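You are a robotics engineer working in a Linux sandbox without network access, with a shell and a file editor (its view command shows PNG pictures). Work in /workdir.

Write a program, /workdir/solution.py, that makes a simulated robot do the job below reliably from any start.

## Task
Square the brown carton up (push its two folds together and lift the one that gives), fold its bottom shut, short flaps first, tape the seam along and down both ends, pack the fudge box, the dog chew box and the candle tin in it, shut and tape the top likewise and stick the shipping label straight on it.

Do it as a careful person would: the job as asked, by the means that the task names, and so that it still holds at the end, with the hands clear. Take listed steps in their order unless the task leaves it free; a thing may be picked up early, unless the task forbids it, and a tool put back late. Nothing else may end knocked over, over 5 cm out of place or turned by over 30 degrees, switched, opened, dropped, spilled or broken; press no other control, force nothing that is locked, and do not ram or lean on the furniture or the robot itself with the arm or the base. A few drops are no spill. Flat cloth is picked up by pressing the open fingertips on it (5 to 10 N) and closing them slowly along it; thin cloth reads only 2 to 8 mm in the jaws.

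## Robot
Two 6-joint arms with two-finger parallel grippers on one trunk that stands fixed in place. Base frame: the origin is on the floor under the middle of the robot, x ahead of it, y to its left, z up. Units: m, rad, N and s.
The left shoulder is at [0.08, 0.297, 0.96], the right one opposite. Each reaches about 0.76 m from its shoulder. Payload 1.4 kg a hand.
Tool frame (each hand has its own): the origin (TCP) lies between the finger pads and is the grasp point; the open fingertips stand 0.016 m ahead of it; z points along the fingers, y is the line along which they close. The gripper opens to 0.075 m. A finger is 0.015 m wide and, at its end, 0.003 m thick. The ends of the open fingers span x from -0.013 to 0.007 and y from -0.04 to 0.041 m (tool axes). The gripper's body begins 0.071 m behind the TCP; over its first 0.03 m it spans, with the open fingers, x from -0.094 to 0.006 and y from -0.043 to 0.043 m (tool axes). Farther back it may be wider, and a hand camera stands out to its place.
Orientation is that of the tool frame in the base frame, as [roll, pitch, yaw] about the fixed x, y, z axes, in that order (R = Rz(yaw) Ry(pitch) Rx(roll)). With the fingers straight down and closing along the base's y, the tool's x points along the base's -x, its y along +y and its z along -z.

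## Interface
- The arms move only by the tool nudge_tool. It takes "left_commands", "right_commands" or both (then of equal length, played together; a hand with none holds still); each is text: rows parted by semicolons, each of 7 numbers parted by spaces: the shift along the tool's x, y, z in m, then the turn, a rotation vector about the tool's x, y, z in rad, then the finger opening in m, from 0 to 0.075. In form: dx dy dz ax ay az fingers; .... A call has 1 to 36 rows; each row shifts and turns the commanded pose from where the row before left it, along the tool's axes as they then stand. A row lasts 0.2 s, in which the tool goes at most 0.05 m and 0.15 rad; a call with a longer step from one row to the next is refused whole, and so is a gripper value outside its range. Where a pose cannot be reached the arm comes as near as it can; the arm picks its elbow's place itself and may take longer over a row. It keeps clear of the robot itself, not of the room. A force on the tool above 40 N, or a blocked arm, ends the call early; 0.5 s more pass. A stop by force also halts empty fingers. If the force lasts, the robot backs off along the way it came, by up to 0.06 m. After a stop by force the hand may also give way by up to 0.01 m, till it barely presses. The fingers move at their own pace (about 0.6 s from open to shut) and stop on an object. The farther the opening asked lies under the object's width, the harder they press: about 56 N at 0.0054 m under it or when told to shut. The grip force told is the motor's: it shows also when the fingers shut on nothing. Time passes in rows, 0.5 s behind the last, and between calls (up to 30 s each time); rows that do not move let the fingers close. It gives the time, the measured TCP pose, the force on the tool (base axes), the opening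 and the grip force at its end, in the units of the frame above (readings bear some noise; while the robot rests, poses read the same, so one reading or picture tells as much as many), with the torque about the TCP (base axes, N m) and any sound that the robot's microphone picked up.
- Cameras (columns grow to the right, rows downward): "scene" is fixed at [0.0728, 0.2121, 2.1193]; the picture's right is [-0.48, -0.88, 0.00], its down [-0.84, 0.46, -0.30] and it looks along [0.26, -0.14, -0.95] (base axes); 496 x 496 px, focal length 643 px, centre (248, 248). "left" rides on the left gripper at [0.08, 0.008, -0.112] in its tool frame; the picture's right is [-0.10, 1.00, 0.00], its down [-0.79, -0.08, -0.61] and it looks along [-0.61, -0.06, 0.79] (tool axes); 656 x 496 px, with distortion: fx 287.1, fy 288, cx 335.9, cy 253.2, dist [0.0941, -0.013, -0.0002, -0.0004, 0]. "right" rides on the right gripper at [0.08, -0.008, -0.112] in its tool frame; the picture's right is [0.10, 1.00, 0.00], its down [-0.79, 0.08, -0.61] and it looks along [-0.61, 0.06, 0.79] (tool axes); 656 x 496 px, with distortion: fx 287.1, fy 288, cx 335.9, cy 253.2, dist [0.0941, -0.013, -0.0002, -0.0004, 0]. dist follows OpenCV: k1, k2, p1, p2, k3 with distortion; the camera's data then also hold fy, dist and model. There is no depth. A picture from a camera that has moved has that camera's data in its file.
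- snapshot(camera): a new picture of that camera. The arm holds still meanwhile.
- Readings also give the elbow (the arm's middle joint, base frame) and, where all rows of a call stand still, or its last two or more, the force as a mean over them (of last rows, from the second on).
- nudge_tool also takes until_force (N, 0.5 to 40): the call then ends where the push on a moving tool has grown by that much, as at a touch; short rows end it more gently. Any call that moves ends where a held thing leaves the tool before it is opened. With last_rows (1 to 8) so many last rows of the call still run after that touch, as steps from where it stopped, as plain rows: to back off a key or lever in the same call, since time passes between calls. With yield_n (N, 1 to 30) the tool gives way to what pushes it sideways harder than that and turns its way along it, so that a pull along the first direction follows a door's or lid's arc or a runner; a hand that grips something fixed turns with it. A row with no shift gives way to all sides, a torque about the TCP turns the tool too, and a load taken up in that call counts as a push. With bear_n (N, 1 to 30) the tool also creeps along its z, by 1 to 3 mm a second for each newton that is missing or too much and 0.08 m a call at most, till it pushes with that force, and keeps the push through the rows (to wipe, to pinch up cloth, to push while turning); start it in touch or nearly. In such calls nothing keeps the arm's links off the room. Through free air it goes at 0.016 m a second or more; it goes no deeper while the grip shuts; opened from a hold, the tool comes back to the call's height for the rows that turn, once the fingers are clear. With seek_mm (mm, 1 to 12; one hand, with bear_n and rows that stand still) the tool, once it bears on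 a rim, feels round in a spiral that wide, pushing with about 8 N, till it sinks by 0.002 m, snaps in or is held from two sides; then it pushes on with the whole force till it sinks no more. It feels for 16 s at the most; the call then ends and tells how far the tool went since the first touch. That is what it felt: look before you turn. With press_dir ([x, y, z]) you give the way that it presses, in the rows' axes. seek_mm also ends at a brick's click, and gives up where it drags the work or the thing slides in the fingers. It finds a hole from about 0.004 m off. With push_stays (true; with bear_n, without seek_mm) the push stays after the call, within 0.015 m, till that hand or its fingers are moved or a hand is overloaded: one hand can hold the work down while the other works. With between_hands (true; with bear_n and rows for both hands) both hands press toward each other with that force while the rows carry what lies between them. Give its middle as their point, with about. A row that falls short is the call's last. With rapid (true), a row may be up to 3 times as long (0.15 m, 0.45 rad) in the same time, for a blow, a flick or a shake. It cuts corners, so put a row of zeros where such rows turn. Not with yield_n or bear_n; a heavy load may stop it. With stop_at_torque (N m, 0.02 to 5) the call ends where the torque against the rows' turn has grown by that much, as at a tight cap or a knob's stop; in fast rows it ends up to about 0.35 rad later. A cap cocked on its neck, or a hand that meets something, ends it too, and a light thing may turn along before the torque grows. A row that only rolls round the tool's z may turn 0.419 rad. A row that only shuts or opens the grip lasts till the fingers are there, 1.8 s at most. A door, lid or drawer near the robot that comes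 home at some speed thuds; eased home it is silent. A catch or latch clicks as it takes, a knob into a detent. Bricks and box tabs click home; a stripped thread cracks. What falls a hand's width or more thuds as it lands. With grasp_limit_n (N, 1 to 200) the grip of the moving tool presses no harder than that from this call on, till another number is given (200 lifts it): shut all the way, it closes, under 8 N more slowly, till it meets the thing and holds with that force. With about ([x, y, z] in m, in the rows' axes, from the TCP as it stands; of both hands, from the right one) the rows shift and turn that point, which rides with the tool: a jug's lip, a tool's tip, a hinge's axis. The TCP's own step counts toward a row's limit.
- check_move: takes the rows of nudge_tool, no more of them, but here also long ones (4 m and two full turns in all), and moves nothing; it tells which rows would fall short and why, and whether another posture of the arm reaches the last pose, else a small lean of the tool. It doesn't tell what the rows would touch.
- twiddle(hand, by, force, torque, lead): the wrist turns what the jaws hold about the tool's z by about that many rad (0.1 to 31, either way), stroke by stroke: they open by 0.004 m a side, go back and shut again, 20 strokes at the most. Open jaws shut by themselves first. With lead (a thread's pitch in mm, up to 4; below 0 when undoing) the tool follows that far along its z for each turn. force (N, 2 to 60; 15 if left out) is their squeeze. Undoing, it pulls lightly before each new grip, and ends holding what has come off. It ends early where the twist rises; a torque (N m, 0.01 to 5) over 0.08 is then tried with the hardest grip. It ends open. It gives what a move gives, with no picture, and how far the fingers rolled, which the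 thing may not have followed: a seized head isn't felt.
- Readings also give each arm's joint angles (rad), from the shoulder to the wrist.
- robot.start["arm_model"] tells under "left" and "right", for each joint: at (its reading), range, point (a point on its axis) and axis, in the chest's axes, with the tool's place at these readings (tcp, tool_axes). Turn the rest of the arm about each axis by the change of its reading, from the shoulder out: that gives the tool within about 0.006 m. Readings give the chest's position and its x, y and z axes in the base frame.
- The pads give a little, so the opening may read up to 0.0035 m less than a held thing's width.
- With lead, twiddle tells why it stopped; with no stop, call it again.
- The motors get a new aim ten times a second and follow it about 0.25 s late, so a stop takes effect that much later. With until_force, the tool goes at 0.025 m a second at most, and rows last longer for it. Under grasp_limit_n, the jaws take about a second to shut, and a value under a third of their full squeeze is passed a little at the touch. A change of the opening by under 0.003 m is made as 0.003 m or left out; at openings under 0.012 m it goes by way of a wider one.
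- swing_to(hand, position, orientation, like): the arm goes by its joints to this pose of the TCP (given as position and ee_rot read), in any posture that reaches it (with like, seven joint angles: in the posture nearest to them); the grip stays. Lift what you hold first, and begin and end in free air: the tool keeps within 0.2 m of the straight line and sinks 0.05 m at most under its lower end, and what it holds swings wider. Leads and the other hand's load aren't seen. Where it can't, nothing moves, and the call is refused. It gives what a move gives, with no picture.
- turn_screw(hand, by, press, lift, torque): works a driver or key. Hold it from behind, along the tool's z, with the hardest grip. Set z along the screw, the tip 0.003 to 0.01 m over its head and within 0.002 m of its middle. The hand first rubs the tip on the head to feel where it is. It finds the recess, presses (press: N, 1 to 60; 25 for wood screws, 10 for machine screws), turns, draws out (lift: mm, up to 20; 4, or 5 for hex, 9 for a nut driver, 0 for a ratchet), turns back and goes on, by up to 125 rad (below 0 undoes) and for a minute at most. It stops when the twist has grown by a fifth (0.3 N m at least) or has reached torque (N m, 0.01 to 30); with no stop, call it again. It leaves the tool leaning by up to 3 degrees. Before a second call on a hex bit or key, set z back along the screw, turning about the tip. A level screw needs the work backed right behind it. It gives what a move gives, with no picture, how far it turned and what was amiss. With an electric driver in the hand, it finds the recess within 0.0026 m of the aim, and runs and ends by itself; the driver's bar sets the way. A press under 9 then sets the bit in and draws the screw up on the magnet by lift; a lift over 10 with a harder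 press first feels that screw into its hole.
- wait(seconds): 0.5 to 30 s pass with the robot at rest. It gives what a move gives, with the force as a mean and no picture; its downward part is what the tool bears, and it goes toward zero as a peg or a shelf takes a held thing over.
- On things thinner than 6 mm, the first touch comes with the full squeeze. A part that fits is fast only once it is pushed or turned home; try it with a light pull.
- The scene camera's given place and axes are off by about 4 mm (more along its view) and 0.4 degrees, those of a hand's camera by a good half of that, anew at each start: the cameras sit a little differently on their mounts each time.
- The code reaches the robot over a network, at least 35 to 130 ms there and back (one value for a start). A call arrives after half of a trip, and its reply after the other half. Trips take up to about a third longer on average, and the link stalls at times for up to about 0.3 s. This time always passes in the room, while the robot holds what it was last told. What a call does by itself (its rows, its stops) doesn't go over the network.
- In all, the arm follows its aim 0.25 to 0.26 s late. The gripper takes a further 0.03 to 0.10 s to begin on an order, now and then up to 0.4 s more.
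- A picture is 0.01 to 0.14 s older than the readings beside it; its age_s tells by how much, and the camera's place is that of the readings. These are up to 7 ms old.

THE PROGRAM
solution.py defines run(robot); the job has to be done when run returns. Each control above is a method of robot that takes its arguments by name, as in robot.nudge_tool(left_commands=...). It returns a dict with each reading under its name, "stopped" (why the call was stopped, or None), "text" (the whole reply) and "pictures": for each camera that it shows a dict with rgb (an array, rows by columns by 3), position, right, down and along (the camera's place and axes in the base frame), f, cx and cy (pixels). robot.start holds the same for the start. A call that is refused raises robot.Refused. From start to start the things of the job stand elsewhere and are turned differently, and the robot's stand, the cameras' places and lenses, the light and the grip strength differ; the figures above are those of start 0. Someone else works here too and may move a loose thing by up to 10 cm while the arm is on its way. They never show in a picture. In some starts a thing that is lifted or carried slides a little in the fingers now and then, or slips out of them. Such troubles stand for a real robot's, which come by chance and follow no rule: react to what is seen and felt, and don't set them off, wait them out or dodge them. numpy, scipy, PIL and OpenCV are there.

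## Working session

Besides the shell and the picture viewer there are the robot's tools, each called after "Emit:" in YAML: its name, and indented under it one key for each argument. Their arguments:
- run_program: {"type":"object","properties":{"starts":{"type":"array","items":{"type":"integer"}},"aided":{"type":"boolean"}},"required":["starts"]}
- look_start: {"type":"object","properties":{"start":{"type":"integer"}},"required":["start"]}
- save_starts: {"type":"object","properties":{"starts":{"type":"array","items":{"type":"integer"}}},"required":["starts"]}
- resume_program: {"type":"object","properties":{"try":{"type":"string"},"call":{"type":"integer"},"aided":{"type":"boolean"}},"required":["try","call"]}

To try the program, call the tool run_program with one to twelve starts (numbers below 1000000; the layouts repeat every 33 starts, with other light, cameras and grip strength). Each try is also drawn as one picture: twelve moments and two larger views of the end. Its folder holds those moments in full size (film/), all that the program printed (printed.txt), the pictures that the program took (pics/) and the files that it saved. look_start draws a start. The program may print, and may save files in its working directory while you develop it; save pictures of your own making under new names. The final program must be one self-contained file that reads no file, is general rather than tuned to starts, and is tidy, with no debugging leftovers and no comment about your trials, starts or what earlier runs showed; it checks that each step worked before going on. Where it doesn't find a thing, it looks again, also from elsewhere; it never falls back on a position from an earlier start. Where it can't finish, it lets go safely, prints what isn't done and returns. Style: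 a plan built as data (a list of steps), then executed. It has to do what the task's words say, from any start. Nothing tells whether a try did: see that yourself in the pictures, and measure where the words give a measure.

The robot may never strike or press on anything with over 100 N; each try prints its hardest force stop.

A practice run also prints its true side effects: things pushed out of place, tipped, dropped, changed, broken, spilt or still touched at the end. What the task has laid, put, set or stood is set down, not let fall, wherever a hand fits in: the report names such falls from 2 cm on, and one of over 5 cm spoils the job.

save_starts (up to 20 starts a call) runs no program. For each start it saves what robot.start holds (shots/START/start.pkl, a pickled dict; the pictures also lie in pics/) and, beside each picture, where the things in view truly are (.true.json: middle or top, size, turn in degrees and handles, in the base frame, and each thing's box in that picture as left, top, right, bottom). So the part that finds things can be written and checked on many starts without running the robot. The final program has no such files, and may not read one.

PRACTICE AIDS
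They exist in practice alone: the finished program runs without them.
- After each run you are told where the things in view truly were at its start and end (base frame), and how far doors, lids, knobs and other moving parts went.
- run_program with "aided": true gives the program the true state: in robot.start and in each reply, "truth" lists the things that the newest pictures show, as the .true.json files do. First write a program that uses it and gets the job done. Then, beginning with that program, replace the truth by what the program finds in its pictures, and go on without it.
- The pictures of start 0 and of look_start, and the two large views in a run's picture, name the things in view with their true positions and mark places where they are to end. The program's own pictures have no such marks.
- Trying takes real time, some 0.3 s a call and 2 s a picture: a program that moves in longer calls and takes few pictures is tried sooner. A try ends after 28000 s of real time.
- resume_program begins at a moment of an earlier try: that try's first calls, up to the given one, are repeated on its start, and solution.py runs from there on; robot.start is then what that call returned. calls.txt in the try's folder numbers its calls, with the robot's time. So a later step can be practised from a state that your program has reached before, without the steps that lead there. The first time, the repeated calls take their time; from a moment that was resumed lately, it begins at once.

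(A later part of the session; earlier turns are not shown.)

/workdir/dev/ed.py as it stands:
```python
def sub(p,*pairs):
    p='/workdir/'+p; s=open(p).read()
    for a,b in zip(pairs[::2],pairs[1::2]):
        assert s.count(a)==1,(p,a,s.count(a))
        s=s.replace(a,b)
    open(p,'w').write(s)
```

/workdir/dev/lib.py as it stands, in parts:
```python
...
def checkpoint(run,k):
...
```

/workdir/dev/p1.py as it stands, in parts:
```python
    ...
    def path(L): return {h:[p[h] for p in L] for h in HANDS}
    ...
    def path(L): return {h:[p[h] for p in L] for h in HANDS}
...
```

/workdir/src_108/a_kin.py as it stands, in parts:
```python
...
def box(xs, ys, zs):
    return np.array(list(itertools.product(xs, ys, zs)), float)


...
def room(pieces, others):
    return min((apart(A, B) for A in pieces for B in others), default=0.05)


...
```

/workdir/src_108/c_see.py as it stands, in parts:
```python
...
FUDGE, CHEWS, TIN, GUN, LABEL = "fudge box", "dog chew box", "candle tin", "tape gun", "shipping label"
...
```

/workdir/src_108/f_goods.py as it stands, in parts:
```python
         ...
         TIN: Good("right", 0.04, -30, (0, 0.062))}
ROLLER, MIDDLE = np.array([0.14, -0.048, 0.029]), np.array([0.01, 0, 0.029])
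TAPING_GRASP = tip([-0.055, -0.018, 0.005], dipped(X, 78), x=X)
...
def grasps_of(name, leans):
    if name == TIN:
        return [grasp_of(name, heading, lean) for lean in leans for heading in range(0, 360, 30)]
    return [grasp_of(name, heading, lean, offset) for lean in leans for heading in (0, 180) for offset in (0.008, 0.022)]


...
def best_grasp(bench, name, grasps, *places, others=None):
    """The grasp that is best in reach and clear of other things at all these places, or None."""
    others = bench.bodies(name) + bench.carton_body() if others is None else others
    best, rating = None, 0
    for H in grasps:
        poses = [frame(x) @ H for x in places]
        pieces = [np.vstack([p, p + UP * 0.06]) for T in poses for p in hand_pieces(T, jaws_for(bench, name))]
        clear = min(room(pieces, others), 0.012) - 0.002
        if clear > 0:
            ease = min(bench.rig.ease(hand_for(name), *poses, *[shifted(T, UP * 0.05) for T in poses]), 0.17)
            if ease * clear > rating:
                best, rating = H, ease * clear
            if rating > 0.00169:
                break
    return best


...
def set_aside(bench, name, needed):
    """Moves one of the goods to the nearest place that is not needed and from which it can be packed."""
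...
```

```bash
cd /workdir; cat src/g_tape.py src/b_rig.py
```

```text
from f_goods import *

# ---------------------------------------------------------------- taping and labelling
# A stage of the tape gun's way: its speed (m a row), and points with the roller's place along the seam and
# above the top, the gun's tilt, and the force of the carton on the roller along the seam and upward.

TAPE_ON = [(0.02, [(-0.17, -0.042, -20, 0, 0)]),
           (0.008, [(-0.135, -0.042, -20, 0, 0), (-0.135, -0.042, -20, -5, 0)])]
TAPE_UP = [(-0.135, z, -20 + 120 * (z + 0.03), -5, 0) for z in (-0.028, -0.015, -0.005, 0.003, 0.01, 0.017, 0.024)]
TAPE_OVER = [(0.006, [(-0.113, 0.0125, -7, -1, 3), (-0.104, 0.0125, 0, 0, 5)]),
             (0.008, [(-0.05, 0.0125, 5, 0, 5)])]
TAPE_OFF = [(0.008, [(0.03, 0.0125, 15, -0.5, 5), (0.08, 0.0125, 38, -0.5, 5)]),
            (0.007, [(0.11, 0.0125, 44, 0, 5)]),
            (0.005, [(0.122, 0.0125, 48, 0, 4), (0.14, 0.01, 52, 0, 2.5)]),
            (0.008, [(0.141, -0.015, 52, 0, 0)]),
            (0.008, [(0.135, -0.017, 52, 5, 0)]),
            (0.008, [(0.135, -0.028, 52, 5, 0)]),
            (0.008, [(0.135, -0.045, 52, 5, 0)]),
            (0.008, [(0.135, -0.045, 36, 4, 0)]),
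            (0.015, [(0.145, -0.045, 34, 0, 0), (0.17, -0.04, 30, 0, 0), (0.19, 0, 20, 0, 0), (0.17, 0.06, 10, 0, 0)]),
            (0.025, [(0, 0.06, 0, 0, 0), (-0.2, 0.05, -5, 0, 0)])]


def ready_gun(bench):
    """Lays the tape gun on the board so that it can be taken for taping."""
    lay_gun_flat(bench)
    if best_grasp(bench, GUN, [TAPING_GRASP], bench.place(GUN)) is None:
        carry(bench, GUN, MOVING_GRASPS, gun_berth(bench))


def take_gun(bench):
    """Lifts the tape gun, turns it nose down and looks how it sits in the fingers."""
    rig = bench.rig
    H = pick(bench, GUN, [TAPING_GRASP])
    rig.move(step=0.02, right=shifted(rig.aimed("right"), UP * 0.15))
    rig.move(turn=5.7, rest=3, right=loaded(bench, GUN_READY))
    check_held(bench)
    views, T = bench.look("right", "scene"), rig.at("right")

    def shape(x):
        return {"red": [carried(T @ twist(x) @ inverse(H), piece) for piece in THINGS[GUN].pieces]}
    x = climb(views, shape, np.zeros(6), [0.004, 0, 0.004, 0, 0.05, 0])
    fit = refine(views, shape, x, [0.006, 0.001, 0.004, 0.01, 0.1, 0.01], mean=np.zeros(6))
    bench.held = bench.held._replace(grasp=H @ inverse(twist(fit.x)))
    if fit.support < WELL_SEEN or abs(fit.x[4]) > 0.35:
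        raise Trouble("the tape gun sits askew in the fingers")


def return_gun(bench):
    lay_gun_flat(bench)
    carry(bench, GUN, MOVING_GRASPS, bench.homes[GUN])


def hold_shut(bench):
    """Presses both long flaps down with the open left fingers, one on each."""
    rig, C = bench.rig, frame(bench.carton, bench.shape.hinge + 0.002)

    def hand(height, force):
        return rig.pushing("left", C @ tip([0, 0.07, height], dipped(-Y, 62), x=Y), -UP * force)
    bench.travel({"left": OPEN}, left=hand(0.11, 0))
    rig.move(rest=1, left=hand(0.075, 0))
    rig.move(step=0.015, left=[hand(0.04, 2), hand(0.025, 6)])
    rig.move(step=0.008, rest=2, jaws={"left": 0.055}, left=hand(0, 16))
    if rig.fingertips("left")[2] > C[2, 3] + 0.012:
        raise Trouble("the long flaps do not go flat")
    bench.carton[4:] = 90, 86, 90, 86
    bench.find_carton(["right"], steps=(0.008, 0.008, 4, 0, 0, 0, 0, 0))


def tape_seam(bench):
    """Tapes the seam, unless the tape is on already."""
    ready_gun(bench)
    if min(bench.carton[[5, 7]]) > 70 and is_taped(bench):
        return
    bench.carton[[5, 7]] = 50
    slide(bench, "taping")
    hold_shut(bench)
    take_gun(bench)
    roll_strip(bench)
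    put_back(bench)
    if not is_taped(bench):
        raise Trouble("the tape does not run along the seam and down both ends")


def roll_strip(bench):
    """Rolls one strip up the right end, along the seam and down the left end, while the left hand steadies."""
    rig, C = bench.rig, frame(bench.carton, bench.shape.hinge + 0.002)
    beside = tip(carried(C, [0.062, 0.05, 0]), dipped(level(-100), 33), x=level(80))

    def gun(y, z, tilt, along, up):
        return loaded(bench, C @ rolling(y, z, tilt), C[:3, :3] @ [0, along, up])

    def steadying(along):
        return rig.pushing("left", beside, C[:3, :3] @ [0, 0.7 * max(along, 0), -14])

    def roller():
        return carried(inverse(C) @ rig.at("right") @ inverse(bench.held.grasp), ROLLER)
    for speed, points in TAPE_ON:
        rig.move(step=speed, rest=1, right=[gun(*point) for point in points])
    wall = roller()[1]
    for point in TAPE_UP:
        rig.move(step=0.008, rest=1, right=gun(*point))
        if roller()[1] > wall + 0.012 and roller()[2] > 0:
            break
    for speed, points in TAPE_OVER:
        rig.move(step=speed, rest=1, right=[gun(*point) for point in points])
        if roller()[2] < 0:
            raise Trouble("the roller does not come over the edge")
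    rig.move(left=[shifted(rig.at("left"), UP * 0.03), shifted(beside, UP * 0.04)])
    rig.move(step=0.012, rest=1, jaws={"left": 0}, left=steadying(0))
    for speed, points in TAPE_OFF:
        rig.move(step=speed, rest=1, right=[gun(*point) for point in points], left=[steadying(point[3]) for point in points])
    rig.move(step=0.02, left=[rig.at("left"), shifted(rig.at("left"), UP * 0.06)])
    bench.carton[4:] = 90


def is_taped(bench):
    """Looks at the strip, if need be also from squarely before the carton's ends."""
    views = bench.find_carton(steps=(0.008, 0.008, 4, 0, 0, 10, 0, 10))
    if min(tape_cover(bench, views)) < 0.75:
        bench.watch(HANDS, frame(bench.carton, bench.shape.hinge)[:3, 3], (0, 0.4, 0.2), bench.carton[2] / 2)
        views += bench.look(*HANDS)
    return min(tape_cover(bench, views)) > 0.75


def tape_cover(bench, views):
    """The shares of the right end's top 3 cm, the seam and the left end's top 3 cm that show tape."""
    C = frame(bench.carton, bench.shape.hinge + 0.002)
    down = np.outer(np.linspace(-0.03, -0.004, 8), UP)
    stretches = [(down - HALF_LENGTH * Y, -Y), (np.outer(np.linspace(-0.115, 0.115, 40), Y), UP), (down + HALF_LENGTH * Y, Y)]
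    shares = []
    for points, normal in stretches:
        votes = np.zeros(len(points))
        for view in views:
            facing = unit(carried(inverse(C), view.place[:3, 3]) - points.mean(0)) @ normal
            pixels = view.project(carried(C, points[:, None] + np.outer([-0.06, -0.012, 0.012, 0.06], X)))
            redness = view.read(view.tint, pixels)[..., 0]
            taped = redness[:, 1:3].max(axis=1) > redness[:, [0, 3]].mean(axis=1) + 0.06
            votes += (facing > 0.2) * facing * view.read(view.free, pixels).all(axis=1) * np.where(taped, 1, -1)
        shares.append(np.mean(votes[votes != 0] > 0) if votes.any() else 0.0)
    return shares


def label_spot(bench):
    """The label's place in the middle of the far flap."""
    return frame(bench.carton, UPRIGHT + 0.0025) @ pose([0.04, 0, 0])


def label_presser(bench, x, y, height, force=0.0):
    return bench.rig.pushing("right", tip(carried(label_spot(bench), [x, y, height]), dipped(Y, 60), x=-Y), -UP * force)


def peel_label(bench):
    """Pinches the label's free end and peels it off its feeder."""
    rig = bench.rig
    bench.park("right")
    bench.find(LABEL)
    F = frame(bench.places[LABEL], 0.075)
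    T = tip([-0.041, 0, -0.003], dipped(X, 18), y=-UP)
    ready = F @ shifted(T, [-0.035, 0, 0.008])
    bench.travel({"left": 0.03}, left=F @ shifted(T, [-0.06, 0, 0.1]))
    rig.move(rest=1, left=ready)
    rig.settle("left", ready)
    corrected = rig.settle("left", ready)
    rig.move(step=0.01, rest=1, left=corrected(F @ T))
    rig.grip(200, left=0)
    rig.move(step=0.005, rest=1, left=corrected(F @ shifted(T, [-0.005, 0, 0.015])))
    rig.move(step=0.012, left=[corrected(F @ shifted(T, d)) for d in ([-0.03, 0, 0.06], [-0.05, 0, 0.13])])
    view, = bench.look("left")
    if view.share("white", carried(F, box(np.linspace(-0.05, 0.05, 11), np.linspace(-0.03, 0.03, 7), [0]))) > 0.4:
        raise Trouble("the label stays on its feeder")


def lay_label(bench):
    """Lays the label along the far flap, far end first, and holds it there while the left fingers slip off."""
    rig, M = bench.rig, label_spot(bench)

    def laying(height):
        return M @ tip([0, np.sqrt(0.098 ** 2 - min(height, 0.056) ** 2) - 0.057, height + 0.003], dipped(-Y, 18), y=-UP)
    rig.move(rest=1, left=[shifted(laying(0.12), 0.03 * M[:3, 1]), laying(0.075)])
    corrected = rig.settle("left", laying(0.075))
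    for heights in ((0.056, 0.045, 0.03), (0.015, 0)):
        rig.move(step=0.006, rest=1, left=[corrected(laying(height)) for height in heights])
    bench.travel({"right": 0}, right=label_presser(bench, 0, -0.02, 0.03))
    rig.move(step=0.008, rest=1, right=label_presser(bench, 0, -0.02, 0, 6))
    rig.grip(left=0.012)
    rig.move(step=0.008, left=[shifted(rig.aimed("left"), M[:3, :3] @ d) for d in ([0, 0.03, 0.006], [0, 0.08, 0.03])])
    bench.park("left")
    rig.move(step=0.015, right=label_presser(bench, 0, -0.02, 0.04))


def press_label(bench):
    """Presses the label on all over, and looks whether it lies straight."""
    for spot in [(-0.02, -0.04), (0.02, -0.04), (0.02, 0), (-0.02, 0), (-0.02, 0.04), (0.02, 0.04)]:
        above, pressing = label_presser(bench, *spot, 0.015), label_presser(bench, *spot, 0, 6)
        bench.travel({"right": 0}, right=above)
        bench.rig.move(step=0.012, right=[pressing] * 4 + [above])
    views = bench.find_carton(steps=(0.008, 0.008, 4, 0, 0, 0, 0, 0))
    if not any(label_is_straight(bench, view) for view in views):
        raise Trouble("the label does not lie straight on the carton")


def label_is_straight(bench, view):
    def shape(x):
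        return {"white": [carried(frame(x, UPRIGHT + 0.003 - 0.075), LABEL_FACE)]}
    x = climb([view], shape, np.r_[label_spot(bench)[:2, 3], bench.carton[2] + 90], [0.01, 0.01, 6])
    fit = refine([view], shape, x, [0.02, 0.02, 10])
    return fit.support > WELL_SEEN and doubt(fit) < 0.003 and abs(wrap(fit.x[2] - bench.carton[2], 90)) < 6
from a_kin import *

OPEN = 0.075


class Rig:
    """Moves the hands along paths of true poses, in spite of the errors in the robot's readings."""

    def __init__(self, robot):
        self.robot, self.reply = robot, robot.start
        self.model = {h: Arm(robot.start, h) for h in HANDS}
        self.arm = dict(self.model)
        self.opening = {h: OPEN for h in HANDS}
        self.goal, self.sent = {}, {}
        self.restart(*HANDS)

    def restart(self, *hands):
        """Lets the next moves begin where the hands are, not where they were told to be."""
        for h in hands:
            self.sent[h], self.goal[h] = self.reading(h), self.joints(h)

    def anchor(self, *hands):
        """Names the hands' poses outright, since rows only add to whatever pose the robot was holding."""
        for h in hands:
            turn = Rotation.from_matrix(self.sent[h][:3, :3]).as_euler("xyz")
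            self.reply = self.robot.swing_to(hand=h, position=self.sent[h][:3, 3].tolist(), orientation=turn.tolist(),
                                             like=list(self.reply[h + "_joint angles"]))

    def reading(self, hand):
        turn = Rotation.from_euler("xyz", self.reply[hand + "_ee_rot"])
        return pose(self.reply[hand + "_position"], turn.as_matrix())

    def joints(self, hand):
        return self.model[hand].ik(self.reading(hand), np.array(self.reply[hand + "_joint angles"])[JOINTS], slack=0.35)[0]

    def nearest(self, hand, T, q):
        """Joint readings for the nearest pose that is in reach, both as it truly is and as it is read."""
        model = self.model[hand]
        return self.arm[hand].nearest(model.fk(model.nearest(T, q)), q)

    def ease(self, hand, *poses):
        return min(self.model[hand].ease(*poses), self.arm[hand].ease(*poses))

    def at(self, hand):
        """Where the hand is."""
        return self.arm[hand].fk(self.joints(hand))

    def aimed(self, hand):
        """Where the hand was last told to be."""
        return self.arm[hand].fk(self.goal[hand])

    def fingertips(self, hand):
        return carried(self.at(hand), 0.016 * UP)

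    def lag(self, hand):
        """How far the fingertips are held back from where they were told to be."""
        return np.linalg.norm(self.fingertips(hand) - carried(self.aimed(hand), 0.016 * UP))

    def width(self, hand):
        return self.reply[hand + "_width"]

    def braced(self, hand, T, *loads):
        """The pose to aim for so that the soft arm rests at T under these (point, force) loads."""
        arm = self.arm[hand]
        q = self.nearest(hand, T, arm.solve(T)[0])
        T, J = arm.jacobian(q)
        wrench = sum(np.r_[force, np.cross(point - T[:3, 3], force)] for point, force in loads)
        return arm.fk(q - J.T @ wrench / STIFFNESS)

    def pushing(self, hand, T, force):
        """The pose to aim for so that the fingertips push at T with this force."""
        return self.braced(hand, T, (carried(T, 0.016 * UP), -force))

    def trace(self, paths, step, turn):
        """Joint angles, row by row, that take the hands through their paths in step."""
        rows = {h: [self.goal[h]] for h in paths}
        last = {h: self.aimed(h) for h in paths}
        for poses in zip(*paths.values()):
            gaps = [gap(last[h], T) for h, T in zip(paths, poses)]
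            count = int(max(max(d / step, a / turn) for d, a in gaps)) + 1
            for h, T, (_, angle) in zip(paths, poses, gaps):
                arm, first = self.arm[h], rows[h][-1]
                final = arm.solve(T)[0] if angle > 40 else None
                for share in np.arange(1, count + 1) / count:
                    P, seed = between(last[h], T, share), rows[h][-1]
                    if final is not None:
                        seed = first + share * (final - first)
                        P[:3, :3] = (T if share == 1 else arm.fk(seed))[:3, :3]
                    rows[h].append(self.nearest(h, P, seed))
                last[h] = T
        k = 1
        while k < len(rows[h]):
            if any(self.too_far(h, *rows[h][k - 1:k + 1]) for h in paths):
                for h in paths:
                    rows[h].insert(k, (rows[h][k - 1] + rows[h][k]) / 2)
            else:
                k += 1
        return {h: rows[h][1:] for h in paths}

    def too_far(self, hand, first, second):
        """Whether the step between two sets of joint angles is too long for one row."""
        distance, angle = gap(self.model[hand].fk(first), self.model[hand].fk(second))
        return distance > 0.048 or angle > 8.3 or np.abs(second - first).max() > 0.3

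    def move(self, step=0.04, turn=7.8, jaws=None, rest=0, grasp_limit=None, **paths):
        """Takes each named hand through a pose or a list of poses; jaws sets their openings."""
        self.opening.update(jaws or {})
        rows = self.trace({h: p if isinstance(p, list) else [p] for h, p in paths.items()}, step, turn)
        rows = {h: np.array(r + r[-1:] * rest) for h, r in rows.items()}
        total = len(next(iter(rows.values())))
        for part in np.array_split(np.arange(total), (total + 35) // 36):
            call = {"grasp_limit_n": grasp_limit} if grasp_limit else {}
            for h in rows:
                poses = [self.sent[h]] + [self.model[h].fk(q) for q in rows[h][part]]
                steps = [(*untwist(inverse(A) @ B), self.opening[h]) for A, B in zip(poses, poses[1:])]
                call[h + "_commands"] = ";".join(" ".join("%.6f" % v for v in row) for row in steps)
            self.reply = self.robot.nudge_tool(**call)
            for h in rows:
                self.sent[h], self.goal[h] = self.model[h].fk(rows[h][part[-1]]), rows[h][part[-1]]
            why = self.reply["stopped"] or next((v for k, v in self.reply.items() if "out of reach" in k), None)
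            if why:
                self.restart(*rows)
                raise Trouble("a move was cut short: %s" % why)

    def grip(self, grasp_limit=None, **jaws):
        self.move(jaws=jaws, grasp_limit=grasp_limit, **{h: self.aimed(h) for h in jaws})

    def settle(self, hand, T):
        """Corrects the hand's sag at T; gives a function that corrects poses near it alike."""
        now, aimed = self.at(hand), self.aimed(hand)
        shift, turn = aimed[:3, 3] - now[:3, 3], aimed[:3, :3] @ now[:3, :3].T

        def corrected(P):
            return pose(P[:3, 3] + shift, turn @ P[:3, :3])
        self.move(rest=1, **{hand: corrected(T)})
        return corrected

    def wait(self, seconds):
        self.reply = self.robot.wait(seconds=seconds)
```

```bash
cd /workdir; cat src/a_kin.py; cat dev/t70.py dev/mock.py dev/mk.sh
```

```text
"""Sets up a flat carton, packs three goods in it, tapes it shut and labels it.

The cameras and arms are first calibrated on the flat carton. After that every step looks at
its work, does it and checks the result. Lengths are in metres, angles in degrees (joints: rad).
"""
import copy
import itertools
from collections import namedtuple

import cv2
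import numpy as np
from scipy.optimize import least_squares, nnls
from scipy.spatial.transform import Rotation

HANDS = ("left", "right")
SIDE = {"left": 1, "right": -1}
X, Y, UP = np.eye(3)
BOARD = 0.748


class Trouble(Exception):
    """A step did not go as it should."""


# ---------------------------------------------------------------- geometry

def cos(angle):
    return np.cos(np.radians(angle))


def sin(angle):
    return np.sin(np.radians(angle))


def wrap(angle, period=360):
    return (angle + period / 2) % period - period / 2


def unit(v):
    return np.asarray(v, float) / np.linalg.norm(v)


def level(heading):
    return np.array([cos(heading), sin(heading), 0.0])


def heading_of(v):
    return np.degrees(np.arctan2(v[1], v[0]))


def dipped(direction, pitch):
    return direction * cos(pitch) - UP * sin(pitch)


def rot(axis, angle):
    x, y, z = unit(axis)
    K = np.array([[0, -z, y], [z, 0, -x], [-y, x, 0]])
    return np.eye(3) + sin(angle) * K + (1 - cos(angle)) * K @ K


def rotvec(R):
    return cv2.Rodrigues(np.ascontiguousarray(R))[0].ravel() if np.trace(R) < 2.999 else \
        np.array([R[2, 1] - R[1, 2], R[0, 2] - R[2, 0], R[1, 0] - R[0, 1]]) / 2


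def pose(p, R=np.eye(3)):
    T = np.eye(4)
    T[:3, :3], T[:3, 3] = R, p
    return T


def twist(d):
    return pose(d[:3], cv2.Rodrigues(np.array(d[3:], float))[0])


def untwist(T):
    return np.r_[T[:3, 3], rotvec(T[:3, :3])]


def inverse(T):
    return pose(-T[:3, 3] @ T[:3, :3], T[:3, :3].T)


def carried(T, points):
    return np.asarray(points) @ T[:3, :3].T + T[:3, 3]


def shifted(T, d):
    return pose(T[:3, 3] + d, T[:3, :3])


def between(A, B, share):
    d = untwist(inverse(A) @ B)
    return A @ twist(d * share)


def gap(A, B):
    d = untwist(inverse(A) @ B)
    return np.linalg.norm(d[:3]), np.degrees(np.linalg.norm(d[3:]))


def axes(z, x=None, y=None):
    """A tool orientation from the fingers' direction and a hint for its x or its y axis."""
    z = unit(z)
    x = unit(np.cross(np.cross(z, x) if y is None else y, z))
    return np.column_stack([x, np.cross(z, x), z])


def tip(point, z, x=None, y=None):
    """The tool pose that has the fingertips at this point and the fingers along z."""
    return pose(point - 0.016 * unit(z), axes(z, x, y))


def aim(eye, target, side=-UP):
    """The tool pose whose camera at eye sees the target above the fingers."""
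    R = axes(target - eye, x=side) @ rot(Y, 14)
    return pose(eye - R @ [0.08, 0, -0.112], R)


def box(xs, ys, zs):
    return np.array(list(itertools.product(xs, ys, zs)), float)


def drum(x, y, radius, zs):
    return np.array([[x + radius * cos(a), y + radius * sin(a), z] for a in range(0, 360, 18) for z in zs])


def apart(A, B, enough=0.05):
    """The distance between two convex pieces, or `enough` if it is more."""
    if np.maximum(A.min(0) - B.max(0), B.min(0) - A.max(0)).max() > enough:
        return enough
    sums = np.repeat(np.eye(2), [len(A), len(B)], axis=1)
    return min(nnls(np.vstack([np.vstack([A - A[0], A[0] - B]).T, 30 * sums]), [0, 0, 0, 30, 30], maxiter=999)[1], enough)


def room(pieces, others):
    return min((apart(A, B) for A in pieces for B in others), default=0.05)


# ---------------------------------------------------------------- arms

JOINTS = [0, 1, 3, 4, 5, 6]
STIFFNESS = np.array([80, 80, 80, 20, 10, 10.0])
MARGINS = np.array([[0.035, 0.035, 0.33, 0.035, 0.035, 0.035], [-0.035] * 6])
SEEDS = [np.array([0, 0.7, 1.6, 0.4, 1.57, roll]) for roll in (0, -1.4, 1.4)]


class Arm:
    """The kinematics of one arm."""

    def __init__(self, start, hand):
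        model, chest = start["arm_model"][hand], np.array(start["chest position"])
        self.zero = np.array(model["at"])[JOINTS]
        self.low, self.high = np.array(model["range"])[JOINTS].T + MARGINS
        self.points = np.array(model["point"])[JOINTS] + chest
        self.axes = np.array([unit(model["axis"][j]) for j in JOINTS])
        self.tool = pose(model["tcp"] + chest, Rotation.from_matrix(np.transpose(model["tool_axes"])).as_matrix())

    def corrected(self, offsets, base):
        """The same arm with its joints' readings off by offsets and its base displaced."""
        arm = copy.copy(self)
        B = pose(self.points[0]) @ twist(base) @ pose(-self.points[0])
        arm.zero, arm.tool = self.zero - offsets, B @ self.tool
        arm.points, arm.axes = carried(B, self.points), self.axes @ B[:3, :3].T
        return arm

    def chain(self, q):
        """The tool's pose, and a point on each joint's axis and its direction."""
        R, t, points, directions = np.eye(3), np.zeros(3), [], []
        for p, axis, angle in zip(self.points, self.axes, q - self.zero):
            points.append(R @ p + t)
            directions.append(R @ axis)
            R = R @ cv2.Rodrigues(axis * angle)[0]
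            t = points[-1] - R @ p
        return pose(t, R) @ self.tool, np.array(points), np.array(directions)

    def fk(self, q):
        return self.chain(q)[0]

    def jacobian(self, q):
        T, points, directions = self.chain(q)
        return T, np.vstack([np.cross(directions, T[:3, 3] - points).T, directions.T])

    def ik(self, T, q, slack=0.0, lever=0.25):
        """Joint angles for a pose and their miss; lever weighs a radian against a metre."""
        low, high = self.low - slack, self.high + slack
        q, weight = np.clip(q, low, high), np.repeat([1, lever], 3)
        for _ in range(50):
            F, J = self.jacobian(q)
            error = np.r_[T[:3, 3] - F[:3, 3], rotvec(T[:3, :3] @ F[:3, :3].T)] * weight
            if np.linalg.norm(error) < 5e-5:
                break
            J = J * weight[:, None]
            dq = J.T @ error
            for _ in range(2):
                J[:, ((q <= low) & (dq < 0)) | ((q >= high) & (dq > 0))] = 0
                dq = np.linalg.solve(J.T @ J + 2e-5 * np.eye(6), J.T @ error)
            if np.abs(dq).max() < 1e-4:
                break
            q = np.clip(q + dq * min(1, 0.4 / np.abs(dq).max()), low, high)
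        return q, np.linalg.norm(error)

    def solve(self, T):
        """The best joint angles for a pose, wherever the arm is now, and their miss."""
        found = []
        for seed in SEEDS:
            found.append(self.ik(T, seed))
            if found[-1][1] < 3e-4:
                break
        return min(found, key=lambda f: f[1])

    def nearest(self, T, q):
        """Joint angles for the pose if it is in reach, else for its place with the tool leaning."""
        q, miss = self.ik(T, q)
        return q if miss < 3e-4 else self.ik(T, q, lever=0.02)[0]

    def ease(self, *poses):
        """The least room (rad) that the joints have in these poses; below zero out of reach."""
        solved = [self.solve(T) for T in poses]
        return min(min((q - self.low).min(), (self.high - q).min()) - 20 * miss for q, miss in solved)
from lib import *
b=checkpoint('110_start156',11); x=b.places[FUDGE]; print(x)
G=grasps_of(FUDGE,[-20]); H=best_grasp(b,FUDGE,G,x)
for H2 in G:
    T=frame(x)@H2; P=hand_pieces(T,.07); q=b.rig.arm['left'].solve(T)[0]; L=link_pieces(b.rig.arm['left'],q)
    print(H2 is H, np.round(T[:3,3]*1000), 'palm minx',np.round(P[2][P[2][:,0].argmin()]*1000),'cam',np.round(P[3][P[3][:,0].argmin()]*1000), round(b.rig.ease('left',T),2), np.round(b.rig.arm['left'].chain(q)[1][2:]*1000).tolist())
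from lib import *
from t27 import ALL
import h_plan, g_tape, f_goods, e_carton, d_bench, collections
NAME={FUDGE:FUDGE,CHEWS:CHEWS,TIN:TIN,GUN:'red tape gun',LABEL:LABEL}
def truth(s):
    T=ALL[s]; L=T[LABEL]; h=L['yaw']+90
    t=T.get('grey packing board'); b=np.r_[t['centre'][:2],t['yaw']+90] if t else np.r_[(np.array(L['centre'])-rot(UP,h)@[.095,.35,0])[:2],h]
    t=T['brown carton']; c=np.r_[(np.array(t['centre'])+level(t['yaw'])*.085)[:2],t['yaw']+90]
    P={n:np.r_[T[n]['centre'][:2],T[n]['yaw']] for n in (FUDGE,CHEWS,TIN)}; P[TIN][2]=0
    P[GUN]=np.r_[carried(frame(b),[-.011,-.376,0])[:2],b[2]+10]; P[LABEL]=np.r_[L['centre'][:2],h]
    return b,c,P
class Fake:
    Refused=KeyError
    def __init__(s): s.start=dict(S0); s.n=0; s.rows=0
    def nudge_tool(s,**k):
        s.n+=1; r=dict(B.rig.reply); r['stopped']=None; s.rows+=len(next(v for a,v in k.items() if 'comm' in a).split(';'))
        for h in HANDS:
            T=B.rig.sent[h]; q=np.zeros(7); q[JOINTS]=B.rig.goal[h]
            r[h+'_position']=T[:3,3]; r[h+'_ee_rot']=Rotation.from_matrix(T[:3,:3]).as_euler('xyz'); r[h+'_joint angles']=q; r[h+'_width']=B.rig.opening[h]
        return r
    def wait(s,seconds): return B.rig.reply
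REP=collections.OrderedDict(); STEP=['']; NP=[0]
def rep(kind,val):
    k=(STEP[0],kind); REP[k]=max(REP.get(k,-9e9),val)
def caller():
    import inspect
    return [f.function for f in inspect.stack(0)[2:8] if f.function not in('move','trace','grip','settle','roll','travel')][0]
_trace=Rig.trace; _j=Rig.joints
def slim(arm,q):
    T,p,_=arm.chain(q); ends=[*p[1:],carried(T,[-.044,0,-.11])]
    ball=np.vstack([.024*box(*[(-1,1)]*3),.04*np.eye(3),-.04*np.eye(3)])
    return [np.vstack([a+ball,b+ball]) for a,b in zip(ends,ends[1:])]
def trace(self,paths,step,turn):
    out=_trace(self,paths,step,turn); who=caller(); STEP[0]=CUR[0]+'.'+who if who!=CUR[0] else who
    for h in paths:
        d,a=gap(self.arm[h].fk(out[h][-1]),paths[h][-1])
        if who not in('watch','survey','park'):
            if d>.003: rep(h[0]+' short',d*1000)
            if a>4: rep(h[0]+' lean',a)
        elif d>.02 or a>15: rep(h[0]+' lean',a)
        dq=np.abs(np.diff(np.array([self.goal[h]]+out[h]),axis=0)).max()
        if dq>.45: rep(h[0]+' jump',dq*57)
    if not CHECK: return out
    n=len(next(iter(out.values()))); b=B.board if B.board is not None else TR[0]
    leaf=np.array([[b[0]+.225,b[1]+y,.74] for y in(-.35,.35)]+[[b[0]+.35,b[1]+y,1.0] for y in(-.35,.35)])
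    stand=box((-.2,.15),(-.5,.5),(.8,.88)); brd=box((.2,.9),(-1,1),(.7,BOARD))
    for k in list(range(1,n-1,2))+[n-1]:
        P={}
        for h in HANDS:
            q=out[h][k] if h in out else self.goal[h]; T=self.arm[h].fk(q)
            P[h]=hand_pieces(T,self.opening[h] or .02*(h=='right' and bool(B.held)))+slim(self.arm[h],q)
            if h=='right' and B.held and B.held.name==GUN and who!='carry' and who!='pick' and who!='set_down': P[h]+=B.load(h,T)
        d=room(P['left'][2:9],P['right'][2:9])
        if d<.03: rep('arms',-d*1000)
        for h in out:
            for nm,O in [('leaf',[leaf]),('stand',[stand])]+[(nm[:3],B.body(nm,x)) for nm,x in B.places.items() if nm!=HELD[0] and not(nm==GUN and bool(B.held)) and not (nm==LABEL and who=='stick_label')]:
                d=room(P[h][:4]+P[h][5:],O)
                if d<.004: rep(h[0]+'-'+nm,-d*1000)
            if room(P[h][2:4]+P[h][5:9],[brd])<.004: rep(h[0]+'-board',0)
            if who in('watch','park','survey','pick','carry','pack','take_gun','put_back') or 'travel' in [f.function for f in __import__('inspect').stack(0)[1:4]]:
                d=room(P[h][2*(who=='pack'):4]+P[h][5:],B.carton_body()[who=='pack':])
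                if d<.004: rep(h[0]+'-carton',-d*1000)
    return out
Rig.trace=trace
def first_sight(self,shot): return TR[0],TR[1]
Bench.first_sight=first_sight
def shoot(self,c): NP[0]+=1
Bench.shoot=shoot
class NV:
    def share(s,*a): return 0
Bench.look=lambda s,*c:[shoot(s,x) or NV() for x in c]
def survey(self):
    try: _survey(self)
    except AttributeError: pass
    self.board,self.carton,self.places=TR[0],TR[1],{k:v.copy() for k,v in TR[2].items()}
_survey=Bench.survey
Bench.spot=lambda s,n,v,g=None:True; Bench.fit_carton=lambda s,v,st:True; Bench.check_grip=lambda *a:None; f_goods.still_held=lambda b:True; Rig.anchor=lambda *a:None; Rig.joints=lambda s,h:s.goal[h] if h in s.goal else _j(s,h); Rig.lag=lambda *a:0
def is_packed(bench,name):
    bench.watch([GOODS[name].hand],carried(frame(bench.carton),[0,GOODS[name].berth[1],.04]),(-.04,.1,.32)); return True
f_goods.is_packed=is_packed; g_tape.tape_cover=lambda b,v:[1]; g_tape.climb=lambda v,s,x,st:x; g_tape.refine=lambda v,s,x,*a,**k:Fit(x,0,1)
HELD=[None]; CUR=['']; MOVES=[]
_pick=pick
def pick2(b,n,*a): HELD[0]=n; return _pick(b,n,*a)
f_goods.pick=g_tape.pick=pick2
_carry=carry
def carry2(b,n,g,t): MOVES.append('%s %d'%(n[:3],np.linalg.norm((t-b.places[n])[:2])*1000)); return _carry(b,n,g,t)
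f_goods.carry=g_tape.carry=carry2
_drag=drag
def drag2(b,t): MOVES.append('drag'); _drag(b,t)
f_goods.drag=drag2
def go(s,upto=99,check=True):
    global B,TR,CHECK
    CHECK=check; TR=truth(s); B=Bench(Fake()); REP.clear(); MOVES.clear(); NP[0]=0; t0=time.time()
    for st in PLAN[:upto]:
        CUR[0]=st.action.__name__; HELD[0]=None
        try: (survey if st is PLAN[0] else st.action)(B,*st.arguments)
        except Trouble as e: print('  TROUBLE',st.words,e); break
    by=collections.OrderedDict()
    for (a,k),v in REP.items(): by.setdefault(a,[]).append('%s %d'%(k,abs(v)))
    print(s,'b',(TR[0][:2]*1000).astype(int),'calls',B.rig.robot.n,'rows',B.rig.robot.rows,'pics',NP[0],'t%d'%(time.time()-t0),MOVES,' | '.join(a+': '+', '.join(v) for a,v in by.items()),flush=True)
if __name__=='__main__':
    for s in eval(sys.argv[1]): go(s,*[eval(a) for a in sys.argv[2:]])
#!/bin/bash
# mk.sh final | mk.sh RUN|- FIRST LAST "[verbose steps]" [extra.py]
cd /workdir
python3 - "$@" <<'P'
import sys,glob,re,pickle
src=''
for f in sorted(glob.glob('src/*.py')):
    t=re.sub(r'^from \w+ import \*\n\s*','',open(f).read()); src+=('\n\n' if src else '')+t
a=sys.argv[1:]
if a[0]!='final':
    src+='\nRESUME,FIRST,LAST,VERBOSE=%r,%s,%s,%s\n'%(None if a[0]=='-' else a[0],a[1],a[2],a[3] if len(a)>3 else '[]')+open('dev/wrap.py').read()
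    if len(a)>4: src+=open(a[4]).read()
    if a[0]!='-':
        d=sorted(glob.glob('runs/%s*'%a[0]))[0]; print(d[5:],'call',pickle.load(open(d+'/ck.pkl','rb'))[int(a[1])-1]['n'])
open('solution.py','w').write(src); compile(src,'s','exec'); print(src.count('\n'),'lines')
P
```

```bash
cd /workdir; sed -n 1,120p src/c_see.py; cat dev/wrap.py | head -90
```

```text
from b_rig import *


# ---------------------------------------------------------------- pictures

TINTS = {"tan": (0.19, 0.29, 0.12, 2.6), "pink": (0.42, -0.12, 0.16, 2.0), "yellow": (0.15, 0.85, 0.15, 1.7),
         "teal": (-0.40, 0.02, 0.14, 2.0), "red": (0.85, 0.07, 0.2, 2.0)}
FINGER = np.array([[0.002, 0, 0.017], [-0.004, 0.002, 0.017], [0.002, 0.016, -0.058],
                   [-0.06, 0, -0.06], [-0.06, 0.016, -0.07]])
PALM = box((-0.094, 0.006), (-0.043, 0.043), (-0.101, -0.071))
CAMERA = box((0.0, 0.096), (-0.016, 0.016), (-0.128, -0.1))


def hand_pieces(T, width):
    """The fingers, the gripper's body and its camera as convex pieces."""
    fingers = [(FINGER + Y * width / 2) * [1, side, 1] for side in (1, -1)]
    return [carried(T, piece) for piece in fingers + [PALM, CAMERA]]


def link_pieces(arm, q):
    """The arm from the shoulder to the gripper as convex pieces."""
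    T, points, _ = arm.chain(q)
    ends = [*points[1:], carried(T, [-0.044, 0, -0.11])]
    ball = np.vstack([0.034 * box(*[(-1, 1)] * 3), 0.055 * np.eye(3), -0.055 * np.eye(3)])
    return [np.vstack([a + ball, b + ball]) for a, b in zip(ends, ends[1:])]


class View:
    """A picture freed of lens distortion, kept as lightness and two colour ratios."""

    def __init__(self, picture, grey=None):
        R = np.column_stack([picture["right"], picture["down"], picture["along"]])
        self.place = pose(picture["position"], Rotation.from_matrix(R).as_matrix())
        self.K = np.array([[picture["f"], 0, picture["cx"] - 0.5],
                           [0, picture.get("fy", picture["f"]), picture["cy"] - 0.5], [0, 0, 1]])
        dist = np.array(picture.get("dist", np.zeros(5)))
        rgb = cv2.undistort(cv2.GaussianBlur(picture["rgb"].astype(np.float32), (0, 0), 0.6), self.K, dist)
        self.free = (cv2.undistort(np.ones(rgb.shape[:2], np.float32), self.K, dist) > 0.99).astype(np.uint8)
        self.glare = rgb[..., 0] > 243
        r, g, b = np.log(rgb + 10).transpose(2, 0, 1)
        self.light, tint = (r + g + b) / 3, np.dstack([r - g, g - b])
        if grey is None:
            grey, bright = np.array([0, 0.06]), tint[(self.light > 4.5) & (self.light < 5.45)]
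            for radius in (0.15, 0.08, 0.05):
                grey = np.median(bright[np.linalg.norm(bright - grey, axis=1) < radius], axis=0)
        self.grey, self.tint, self.maps = grey, tint - grey.astype(np.float32), {}

    def project(self, points):
        Q = (points - self.place[:3, 3]) @ self.place[:3, :3] @ self.K.T
        return np.clip(Q[..., :2] / np.maximum(Q[..., 2:], 0.01), -4000, 4000)

    def cover(self, pieces):
        """The pixels that these convex pieces cover."""
        mask = np.zeros_like(self.free)
        for piece in pieces:
            cv2.fillConvexPoly(mask, cv2.convexHull((self.project(piece) * 8).astype(np.int32)), 1, shift=3)
        return mask

    def without(self, pieces, before=None):
        """The same view with these pieces left out, or those of them that are nearer than a point."""
        eye, view = self.place[:3, 3], copy.copy(self)
        depth = np.inf if before is None else np.linalg.norm(before - eye)
        pieces = [p for p in pieces
                  if ((p - eye) @ self.place[:3, 2]).min() > 0.015 and np.linalg.norm(p.mean(0) - eye) < depth]
        view.free = self.free & (1 - cv2.dilate(self.cover(pieces), np.ones((9, 9), np.uint8)))
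        return view

    def like(self, colour):
        """From 1 where a pixel has this colour to -1 where it has not."""
        if colour not in self.maps:
            if colour == "grey":
                score = -self.like("tan")
            elif colour == "brown":
                smooth = cv2.GaussianBlur(self.tint, (0, 0), 0.9)
                unlike_wood = np.maximum(smooth @ np.float32([59, -32]), 12 * smooth[..., 1] - 5)
                glaring = np.where(self.glare, 16 * smooth[..., 1] - 1.5, -1)
                score = np.maximum(np.minimum(self.like("tan"), unlike_wood), glaring)
            elif colour == "white":
                score = np.minimum((self.light - np.percentile(self.light, 99.8) + 0.2) * 6,
                                   (0.22 - np.linalg.norm(self.tint, axis=2)) * 10)
            else:
                a, b, leeway, most = TINTS[colour]
                size = np.hypot(a, b)
                share = self.tint @ np.float32([a, b]) / size ** 2
                off = np.abs(self.tint @ np.float32([-b, a])) / size
                score = np.minimum(np.minimum(2 * share - 1, 2 * (most - share)), 3 * (1 - off / leeway))
            self.maps[colour] = np.clip(score, -1, 1).astype(np.float32)
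        return self.maps[colour]

    def read(self, image, pixels):
        return cv2.remap(image, pixels.astype(np.float32), None, cv2.INTER_LINEAR)

    def share(self, colour, points):
        """The share of these points, as far as they are in sight, that has the colour."""
        pixels = self.project(points)[None]
        seen = self.read(self.free, pixels) > 0
        return (self.read(self.like(colour), pixels)[seen] > 0).sum() / max(seen.sum(), 1)


# ---------------------------------------------------------------- fitting shapes to pictures
# A shape maps its parameters (x, y, heading and more) to convex pieces, listed by their colour.

def scan(views, shape, height, band, centre, reach, headings):
    """The place and heading at which the shape's outline from above best fits the views."""
    cell = 0.004
    extent = max(np.abs(p[:, :2]).max() for pieces in shape([0, 0, 45]).values() for p in pieces) * 1.42 + band
    half, span = int(extent / cell), int(reach / cell)
    line = np.arange(-half - span, half + span + 1) * cell
    grid = np.dstack([*np.meshgrid(centre[0] + line, centre[1] + line), np.full((len(line),) * 2, BOARD + height)])
    pixels = [v.project(grid) for v in views]
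    maps = {c: sum(v.read(v.like(c) * v.free, p) for v, p in zip(views, pixels)) for c in shape([0, 0, 0])}
    disc = cv2.getStructuringElement(cv2.MORPH_ELLIPSE, (2 * int(band / cell) + 1,) * 2)
    found = []
    for heading in headings:
        score = 0
        for colour, pieces in shape([0, 0, heading]).items():
            mask = np.zeros((2 * half + 1,) * 2, np.float32)
            for piece in pieces:
                cv2.fillConvexPoly(mask, cv2.convexHull(np.round(piece[:, :2] / cell + half).astype(np.int32)), 1)
            inner, outer = mask - cv2.erode(mask, disc), cv2.dilate(mask, disc) - mask

# ================= dev wrapper
import pickle, glob, traceback, time
_log = open('log.txt', 'w')
def log(*a): print(*a, file=_log, flush=True)
def ints(v, k=1): return ','.join('%d' % round(x) for x in np.asarray(v, float) * k)
TRUTH, CK, LOOKS, PICS, DEV = {}, {}, [], {}, dict(G=np.eye(4), prev={}, B=None, pending=[])
class Proxy:
    def __init__(s, robot): s.r, s.Refused, s.start, s.n = robot, robot.Refused, dict(robot.start), 0
    def __getattr__(s, name):
        f = getattr(s.r, name)
        def call(**kw):
            s.n += 1; r = f(**kw)
            for t in r.get('truth') or []: TRUTH[t['name']] = t
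            if name == 'snapshot':
                p = r['pictures'][kw['camera']]; cv2.imwrite('%03d%s.png' % (s.n, kw['camera'][0]), p['rgb'][..., ::-1])
                PICS[s.n] = {k: v for k, v in p.items() if k != 'rgb'}
            elif r.get('heard') and (VERBOSE or 'rip' not in str(r['heard'])): log('   heard', s.n, str(r['heard'])[:60])
            return r
        return call
def dump(b):
    r = b.rig
    return copy.deepcopy(dict(model={h: vars(a) for h, a in r.model.items()}, arm={h: vars(a) for h, a in r.arm.items()}, carm={h: vars(a) for h, a in b.calibration.arm.items()}, mount=b.calibration.mount,
        rig={k: v for k, v in vars(r).items() if k not in ('robot', 'reply', 'model', 'arm')}, shape='flat' if b.shape is FLAT else 'lying' if b.shape is lying else b.shape.hinge,
        bench={k: v for k, v in vars(b).items() if k not in ('rig', 'calibration', 'shape', 'things')}, n=r.robot.n, truth=TRUTH, G=DEV['G']))
def restore(b, d):
    def arms(D):
        out = {h: Arm.__new__(Arm) for h in D}
        for h in D: vars(out[h]).update(D[h], low=b.rig.model[h].low, high=b.rig.model[h].high)
        return out
    b.rig.model, b.rig.arm = arms(d['model']), arms(d['arm']); b.calibration = Calibration(b.rig.model); b.calibration.arm = arms(d['carm']); b.calibration.mount = d['mount']
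    vars(b.rig).update(d['rig']); vars(b).update(copy.deepcopy(d['bench'])); b.way_back = []; b.things = dict(THINGS); b.homes = b.homes or ({GUN: b.gun_home} if getattr(b, 'gun_home', None) is not None else {}); b.shape = {'flat': FLAT, 'lying': lying}.get(d['shape']) or Standing(d['shape'])
    b.rig.robot.n = d['n']; TRUTH.update(d['truth']); DEV['G'] = d['G']
def mapped(p, h):
    return np.r_[carried(DEV['G'], p)[:2], h + heading_of(DEV['G'][:3, 0])]
def true_carton(shape):
    t = TRUTH.get('brown carton')
    if not t: return None
    c, u = np.array(t['centre']), level(t['yaw']); fw = np.cross(UP, u); now = lambda n: TRUTH.get('brown carton ' + n, {}).get('now', np.nan); W = now('right wall')
    if shape is FLAT: return mapped(c + u * .085, t['yaw'] + 90)
    if shape is lying: return np.r_[mapped(c, t['yaw'] + 90), W]
    inv = shape.hinge == INVERTED; end = ' bottom flap' if inv else ' top flap'
    return np.r_[mapped(c + (u * cos(W) + fw * sin(W)) * .085 * (1 if inv else -1), t['yaw'] + 90), W if inv else 180 - W, [now(n + end) for n in (('left', 'front', 'right', 'back') if inv else ('left', 'back', 'right', 'front'))]]
def scaled(x): return ints(np.nan_to_num(np.asarray(x) * np.r_[1000, 1000, np.ones(len(x) - 2)], nan=999))
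def wrapm(cls, name):
    def deco(f):
        old = getattr(cls, name); setattr(cls, name, lambda self, *a, **k: f(old, self, *a, **k))
    return deco
@wrapm(Bench, 'shoot')
def _(old, b, cam):
    s = old(b, cam); s.view.meta = dict(n=b.rig.robot.n, cam=cam, joints=s.joints, widths=s.widths, pic=PICS[b.rig.robot.n]); return s
_refine = refine
def refine(views, *a, **k):
    DEV['fit'] = f = _refine(views, *a, **k); DEV.setdefault('fits', []).append(f); return f
def record(b, kind, views, arg):
    LOOKS.append(dict(kind=kind, arg=arg, state=dump(b), views=[v.meta for v in views])); pickle.dump(LOOKS, open('looks.pkl', 'wb'))
@wrapm(Bench, 'fit_carton')
def _(old, b, views, *a):
    record(b, 'carton', views, a); DEV['fits'] = []; ok = old(b, views, *a); f = [f for f in DEV['fits'] if len(f.x) == len(b.carton)][-1]; t = true_carton(b.shape)
    log('  #%d carton%s' % (len(LOOKS) - 1, '' if ok else ' FAIL'), scaled(f.x), 's%.2f d%.1f' % (f.support, doubt(f) * 1000), *(['err', scaled(f.x - t)] if t is not None else [])); return ok
@wrapm(Bench, 'spot')
def _(old, b, name, views, *a):
    record(b, 'thing', views, name); DEV['fits'] = []; ok = old(b, name, views, *a); f = max(DEV['fits'][-len(postures(name)):], key=lambda f: f.support); t = TRUTH.get('red tape gun' if name == GUN else name); e = []
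    if t: e = f.x - mapped(t['centre'], t['yaw'] + 90 * (name == LABEL)); e[2] = wrap(e[2], 180) * (name != TIN); e = ['err', scaled(e)]
    log('  #%d %s%s' % (len(LOOKS) - 1, name[:3], ('' if b.things[name] is THINGS[name] else ' TIPPED') if ok else ' FAIL'), scaled(f.x), 's%.2f d%.1f' % (f.support, doubt(f) * 1000), *e); return ok
@wrapm(Calibration, 'solve')
def _(old, c, S, carton, board):
    out = old(c, S, carton, board); DEV['G'] = np.eye(4); t = true_carton(FLAT)
    if t is not None: DEV['G'] = frame(out[0]) @ inverse(frame(t))
    log('  calib', scaled(out[0]), scaled(out[1]), 'mis', ints(out[2]), 'sup', ints([s.fit.support for s in S], 10), 'gauge', t is not None and scaled(out[0] - t)); return out
def state(b, tag):
    def changed(key, text):
        if DEV['prev'].get(key) == text: return ''
        DEV['prev'][key] = text; return ' ' + key + text
    s = '   %d %s' % (b.rig.robot.n, tag)
    for key, n in (('C', 'brown carton'), ('G', 'red tape gun'), ('L', LABEL), ('Fu', FUDGE), ('Do', CHEWS), ('Ti', TIN)):
        c = TRUTH.get(n)
        if c: s += changed(key, '[%s y%.0f t%s]' % (ints(c['centre'], 1000), c.get('yaw'), c.get('tilt')))
    for n, t in sorted(TRUTH.items(), key=lambda a: a[0].split()[::-1]):
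        if 'now' in t and 'back wall' not in n and 'left wall' not in n:
            w = n.split()[2:]; s += changed(''.join(x[0] for x in w[:2]) if len(w) == 3 else 'W', '=%d' % round(t['now']))
    return s
def roller(b):
    t = TRUTH.get('red tape gun'); x = true_carton(b.shape)
    if not t or not b.held: return ''
    C = inverse(frame(x, b.shape.hinge + .002)) @ DEV['G']; c, h = carried(C, t['centre']), carried(C, t['handles'][0]); d = c - h
    th = np.degrees(np.arctan2(-d[1], -d[2])) - 10.1; R = rolling(0, 0, th)[:3, :3]; yaw = np.degrees(np.arctan2(d[0], np.hypot(d[1], d[2])))
    p = c + R @ (ROLLER * [1, 1, 0]) + X * d[0] * 1.45
    G = inverse(frame(b.carton, b.shape.hinge + .002)) @ b.rig.at('right') @ inverse(b.held.grasp)
    return ' true(%s th%.0f) mine(%s th%.0f)' % (ints(p, 1000), th, ints(carried(G, ROLLER), 1000), np.degrees(np.arctan2(-G[1, 0], -G[2, 0])))
```

```bash
cd /workdir; cat dev/t69.py; nproc; ls runs | tail -15
```

```text
import re,glob,sys
for d in sorted(sum([glob.glob('/workdir/runs/%s_*'%n) for n in sys.argv[1:]],[])):
    st={}; step=None; rows=[]; out=[]
    for l in open(d+'/log.txt'):
        if l.startswith('=='): step=int(l.split()[1]); rows=[]
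        for k,v in re.findall(r' (\w+)=(-?\d+)',l): st[k]=int(v)
        if 'carton' in l and '#' in l: 
            m=re.search(r'err (\S+)',l); err=m and m.group(1)
        if step in (6,16) and 'fold_l' in l:
            e='b' if step==6 else 't'
            m=re.search(r'\|l e(\S+) w(\d+) z(\d+)',l)
            if m and m.group(2) in('14','15','16') and not rows: rows=[(st.get('W'),st.get('l'+e),m.group(1),m.group(3),err)]
            elif rows and len(rows)<3: rows.append((st.get('W'),st.get('l'+e),m and m.group(1),m and m.group(3),st.get(('f' if e=='b' else 'b')+e)))
            if len(rows)==3:
                a,b,c=rows; out.append('%s W%d>%d l%d>%d>%d near%d z%s e%s>%s'%(e,a[0],b[0],a[1],b[1],c[1],c[4],a[3],b[2],c[2])); rows.append(0)
    print(d[14:].replace('_start',':'),' | '.join(out))
2
107_start99
108_start106
109_start115
110_start132
110_start139
110_start152
110_start153
110_start154
110_start155
110_start156
110_start158
110_start159
110_start161
110_start163
110_start164
```

```bash
cd /workdir; cp -r src src_110; cat dev/ed.py; python3 - <<'P'
import sys; sys.path.insert(0,'dev')
from ed import sub
sub('src/f_goods.py',
'''ROLLER, MIDDLE =''','''ROBOT_STAND = box((-0.2, 0.18), (-0.5, 0.5), (0.7, 0.895))
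ROLLER, MIDDLE =''',
'''        clear = min(room(pieces, others), 0.012) - 0.002''','''        clear = min(room(pieces, others + [ROBOT_STAND]), 0.012) - 0.002''')
P
cat > dev/t71.py <<'P'
from lib import *
import f_goods
b=checkpoint('110_start156',11); x=b.places[FUDGE]; print(x)
G=grasps_of(FUDGE,[-20]); print(best_grasp(b,FUDGE,G,x))
f_goods.carry=lambda b,n,g,t: print('carry',n,t,len(g))
t0=time.time(); f_goods.set_aside(b,FUDGE,[]); print(time.time()-t0)
P
cd dev; python3 t71.py; sed -i 's/who==.stick_label./who=="peel_label"/' mock.py; grep -n "label" mock.py
```

```text
def sub(p,*pairs):
    p='/workdir/'+p; s=open(p).read()
    for a,b in zip(pairs[::2],pairs[1::2]):
        assert s.count(a)==1,(p,a,s.count(a))
        s=s.replace(a,b)
    open(p,'w').write(s)
[0.3 0.3 9.6]
None
carry fudge box [  0.3   0.2 -20.4] 4
0.3371889591217041
56:            for nm,O in [('leaf',[leaf]),('stand',[stand])]+[(nm[:3],B.body(nm,x)) for nm,x in B.places.items() if nm!=HELD[0] and not(nm==GUN and bool(B.held)) and not (nm==LABEL and who=="peel_label")]:
```

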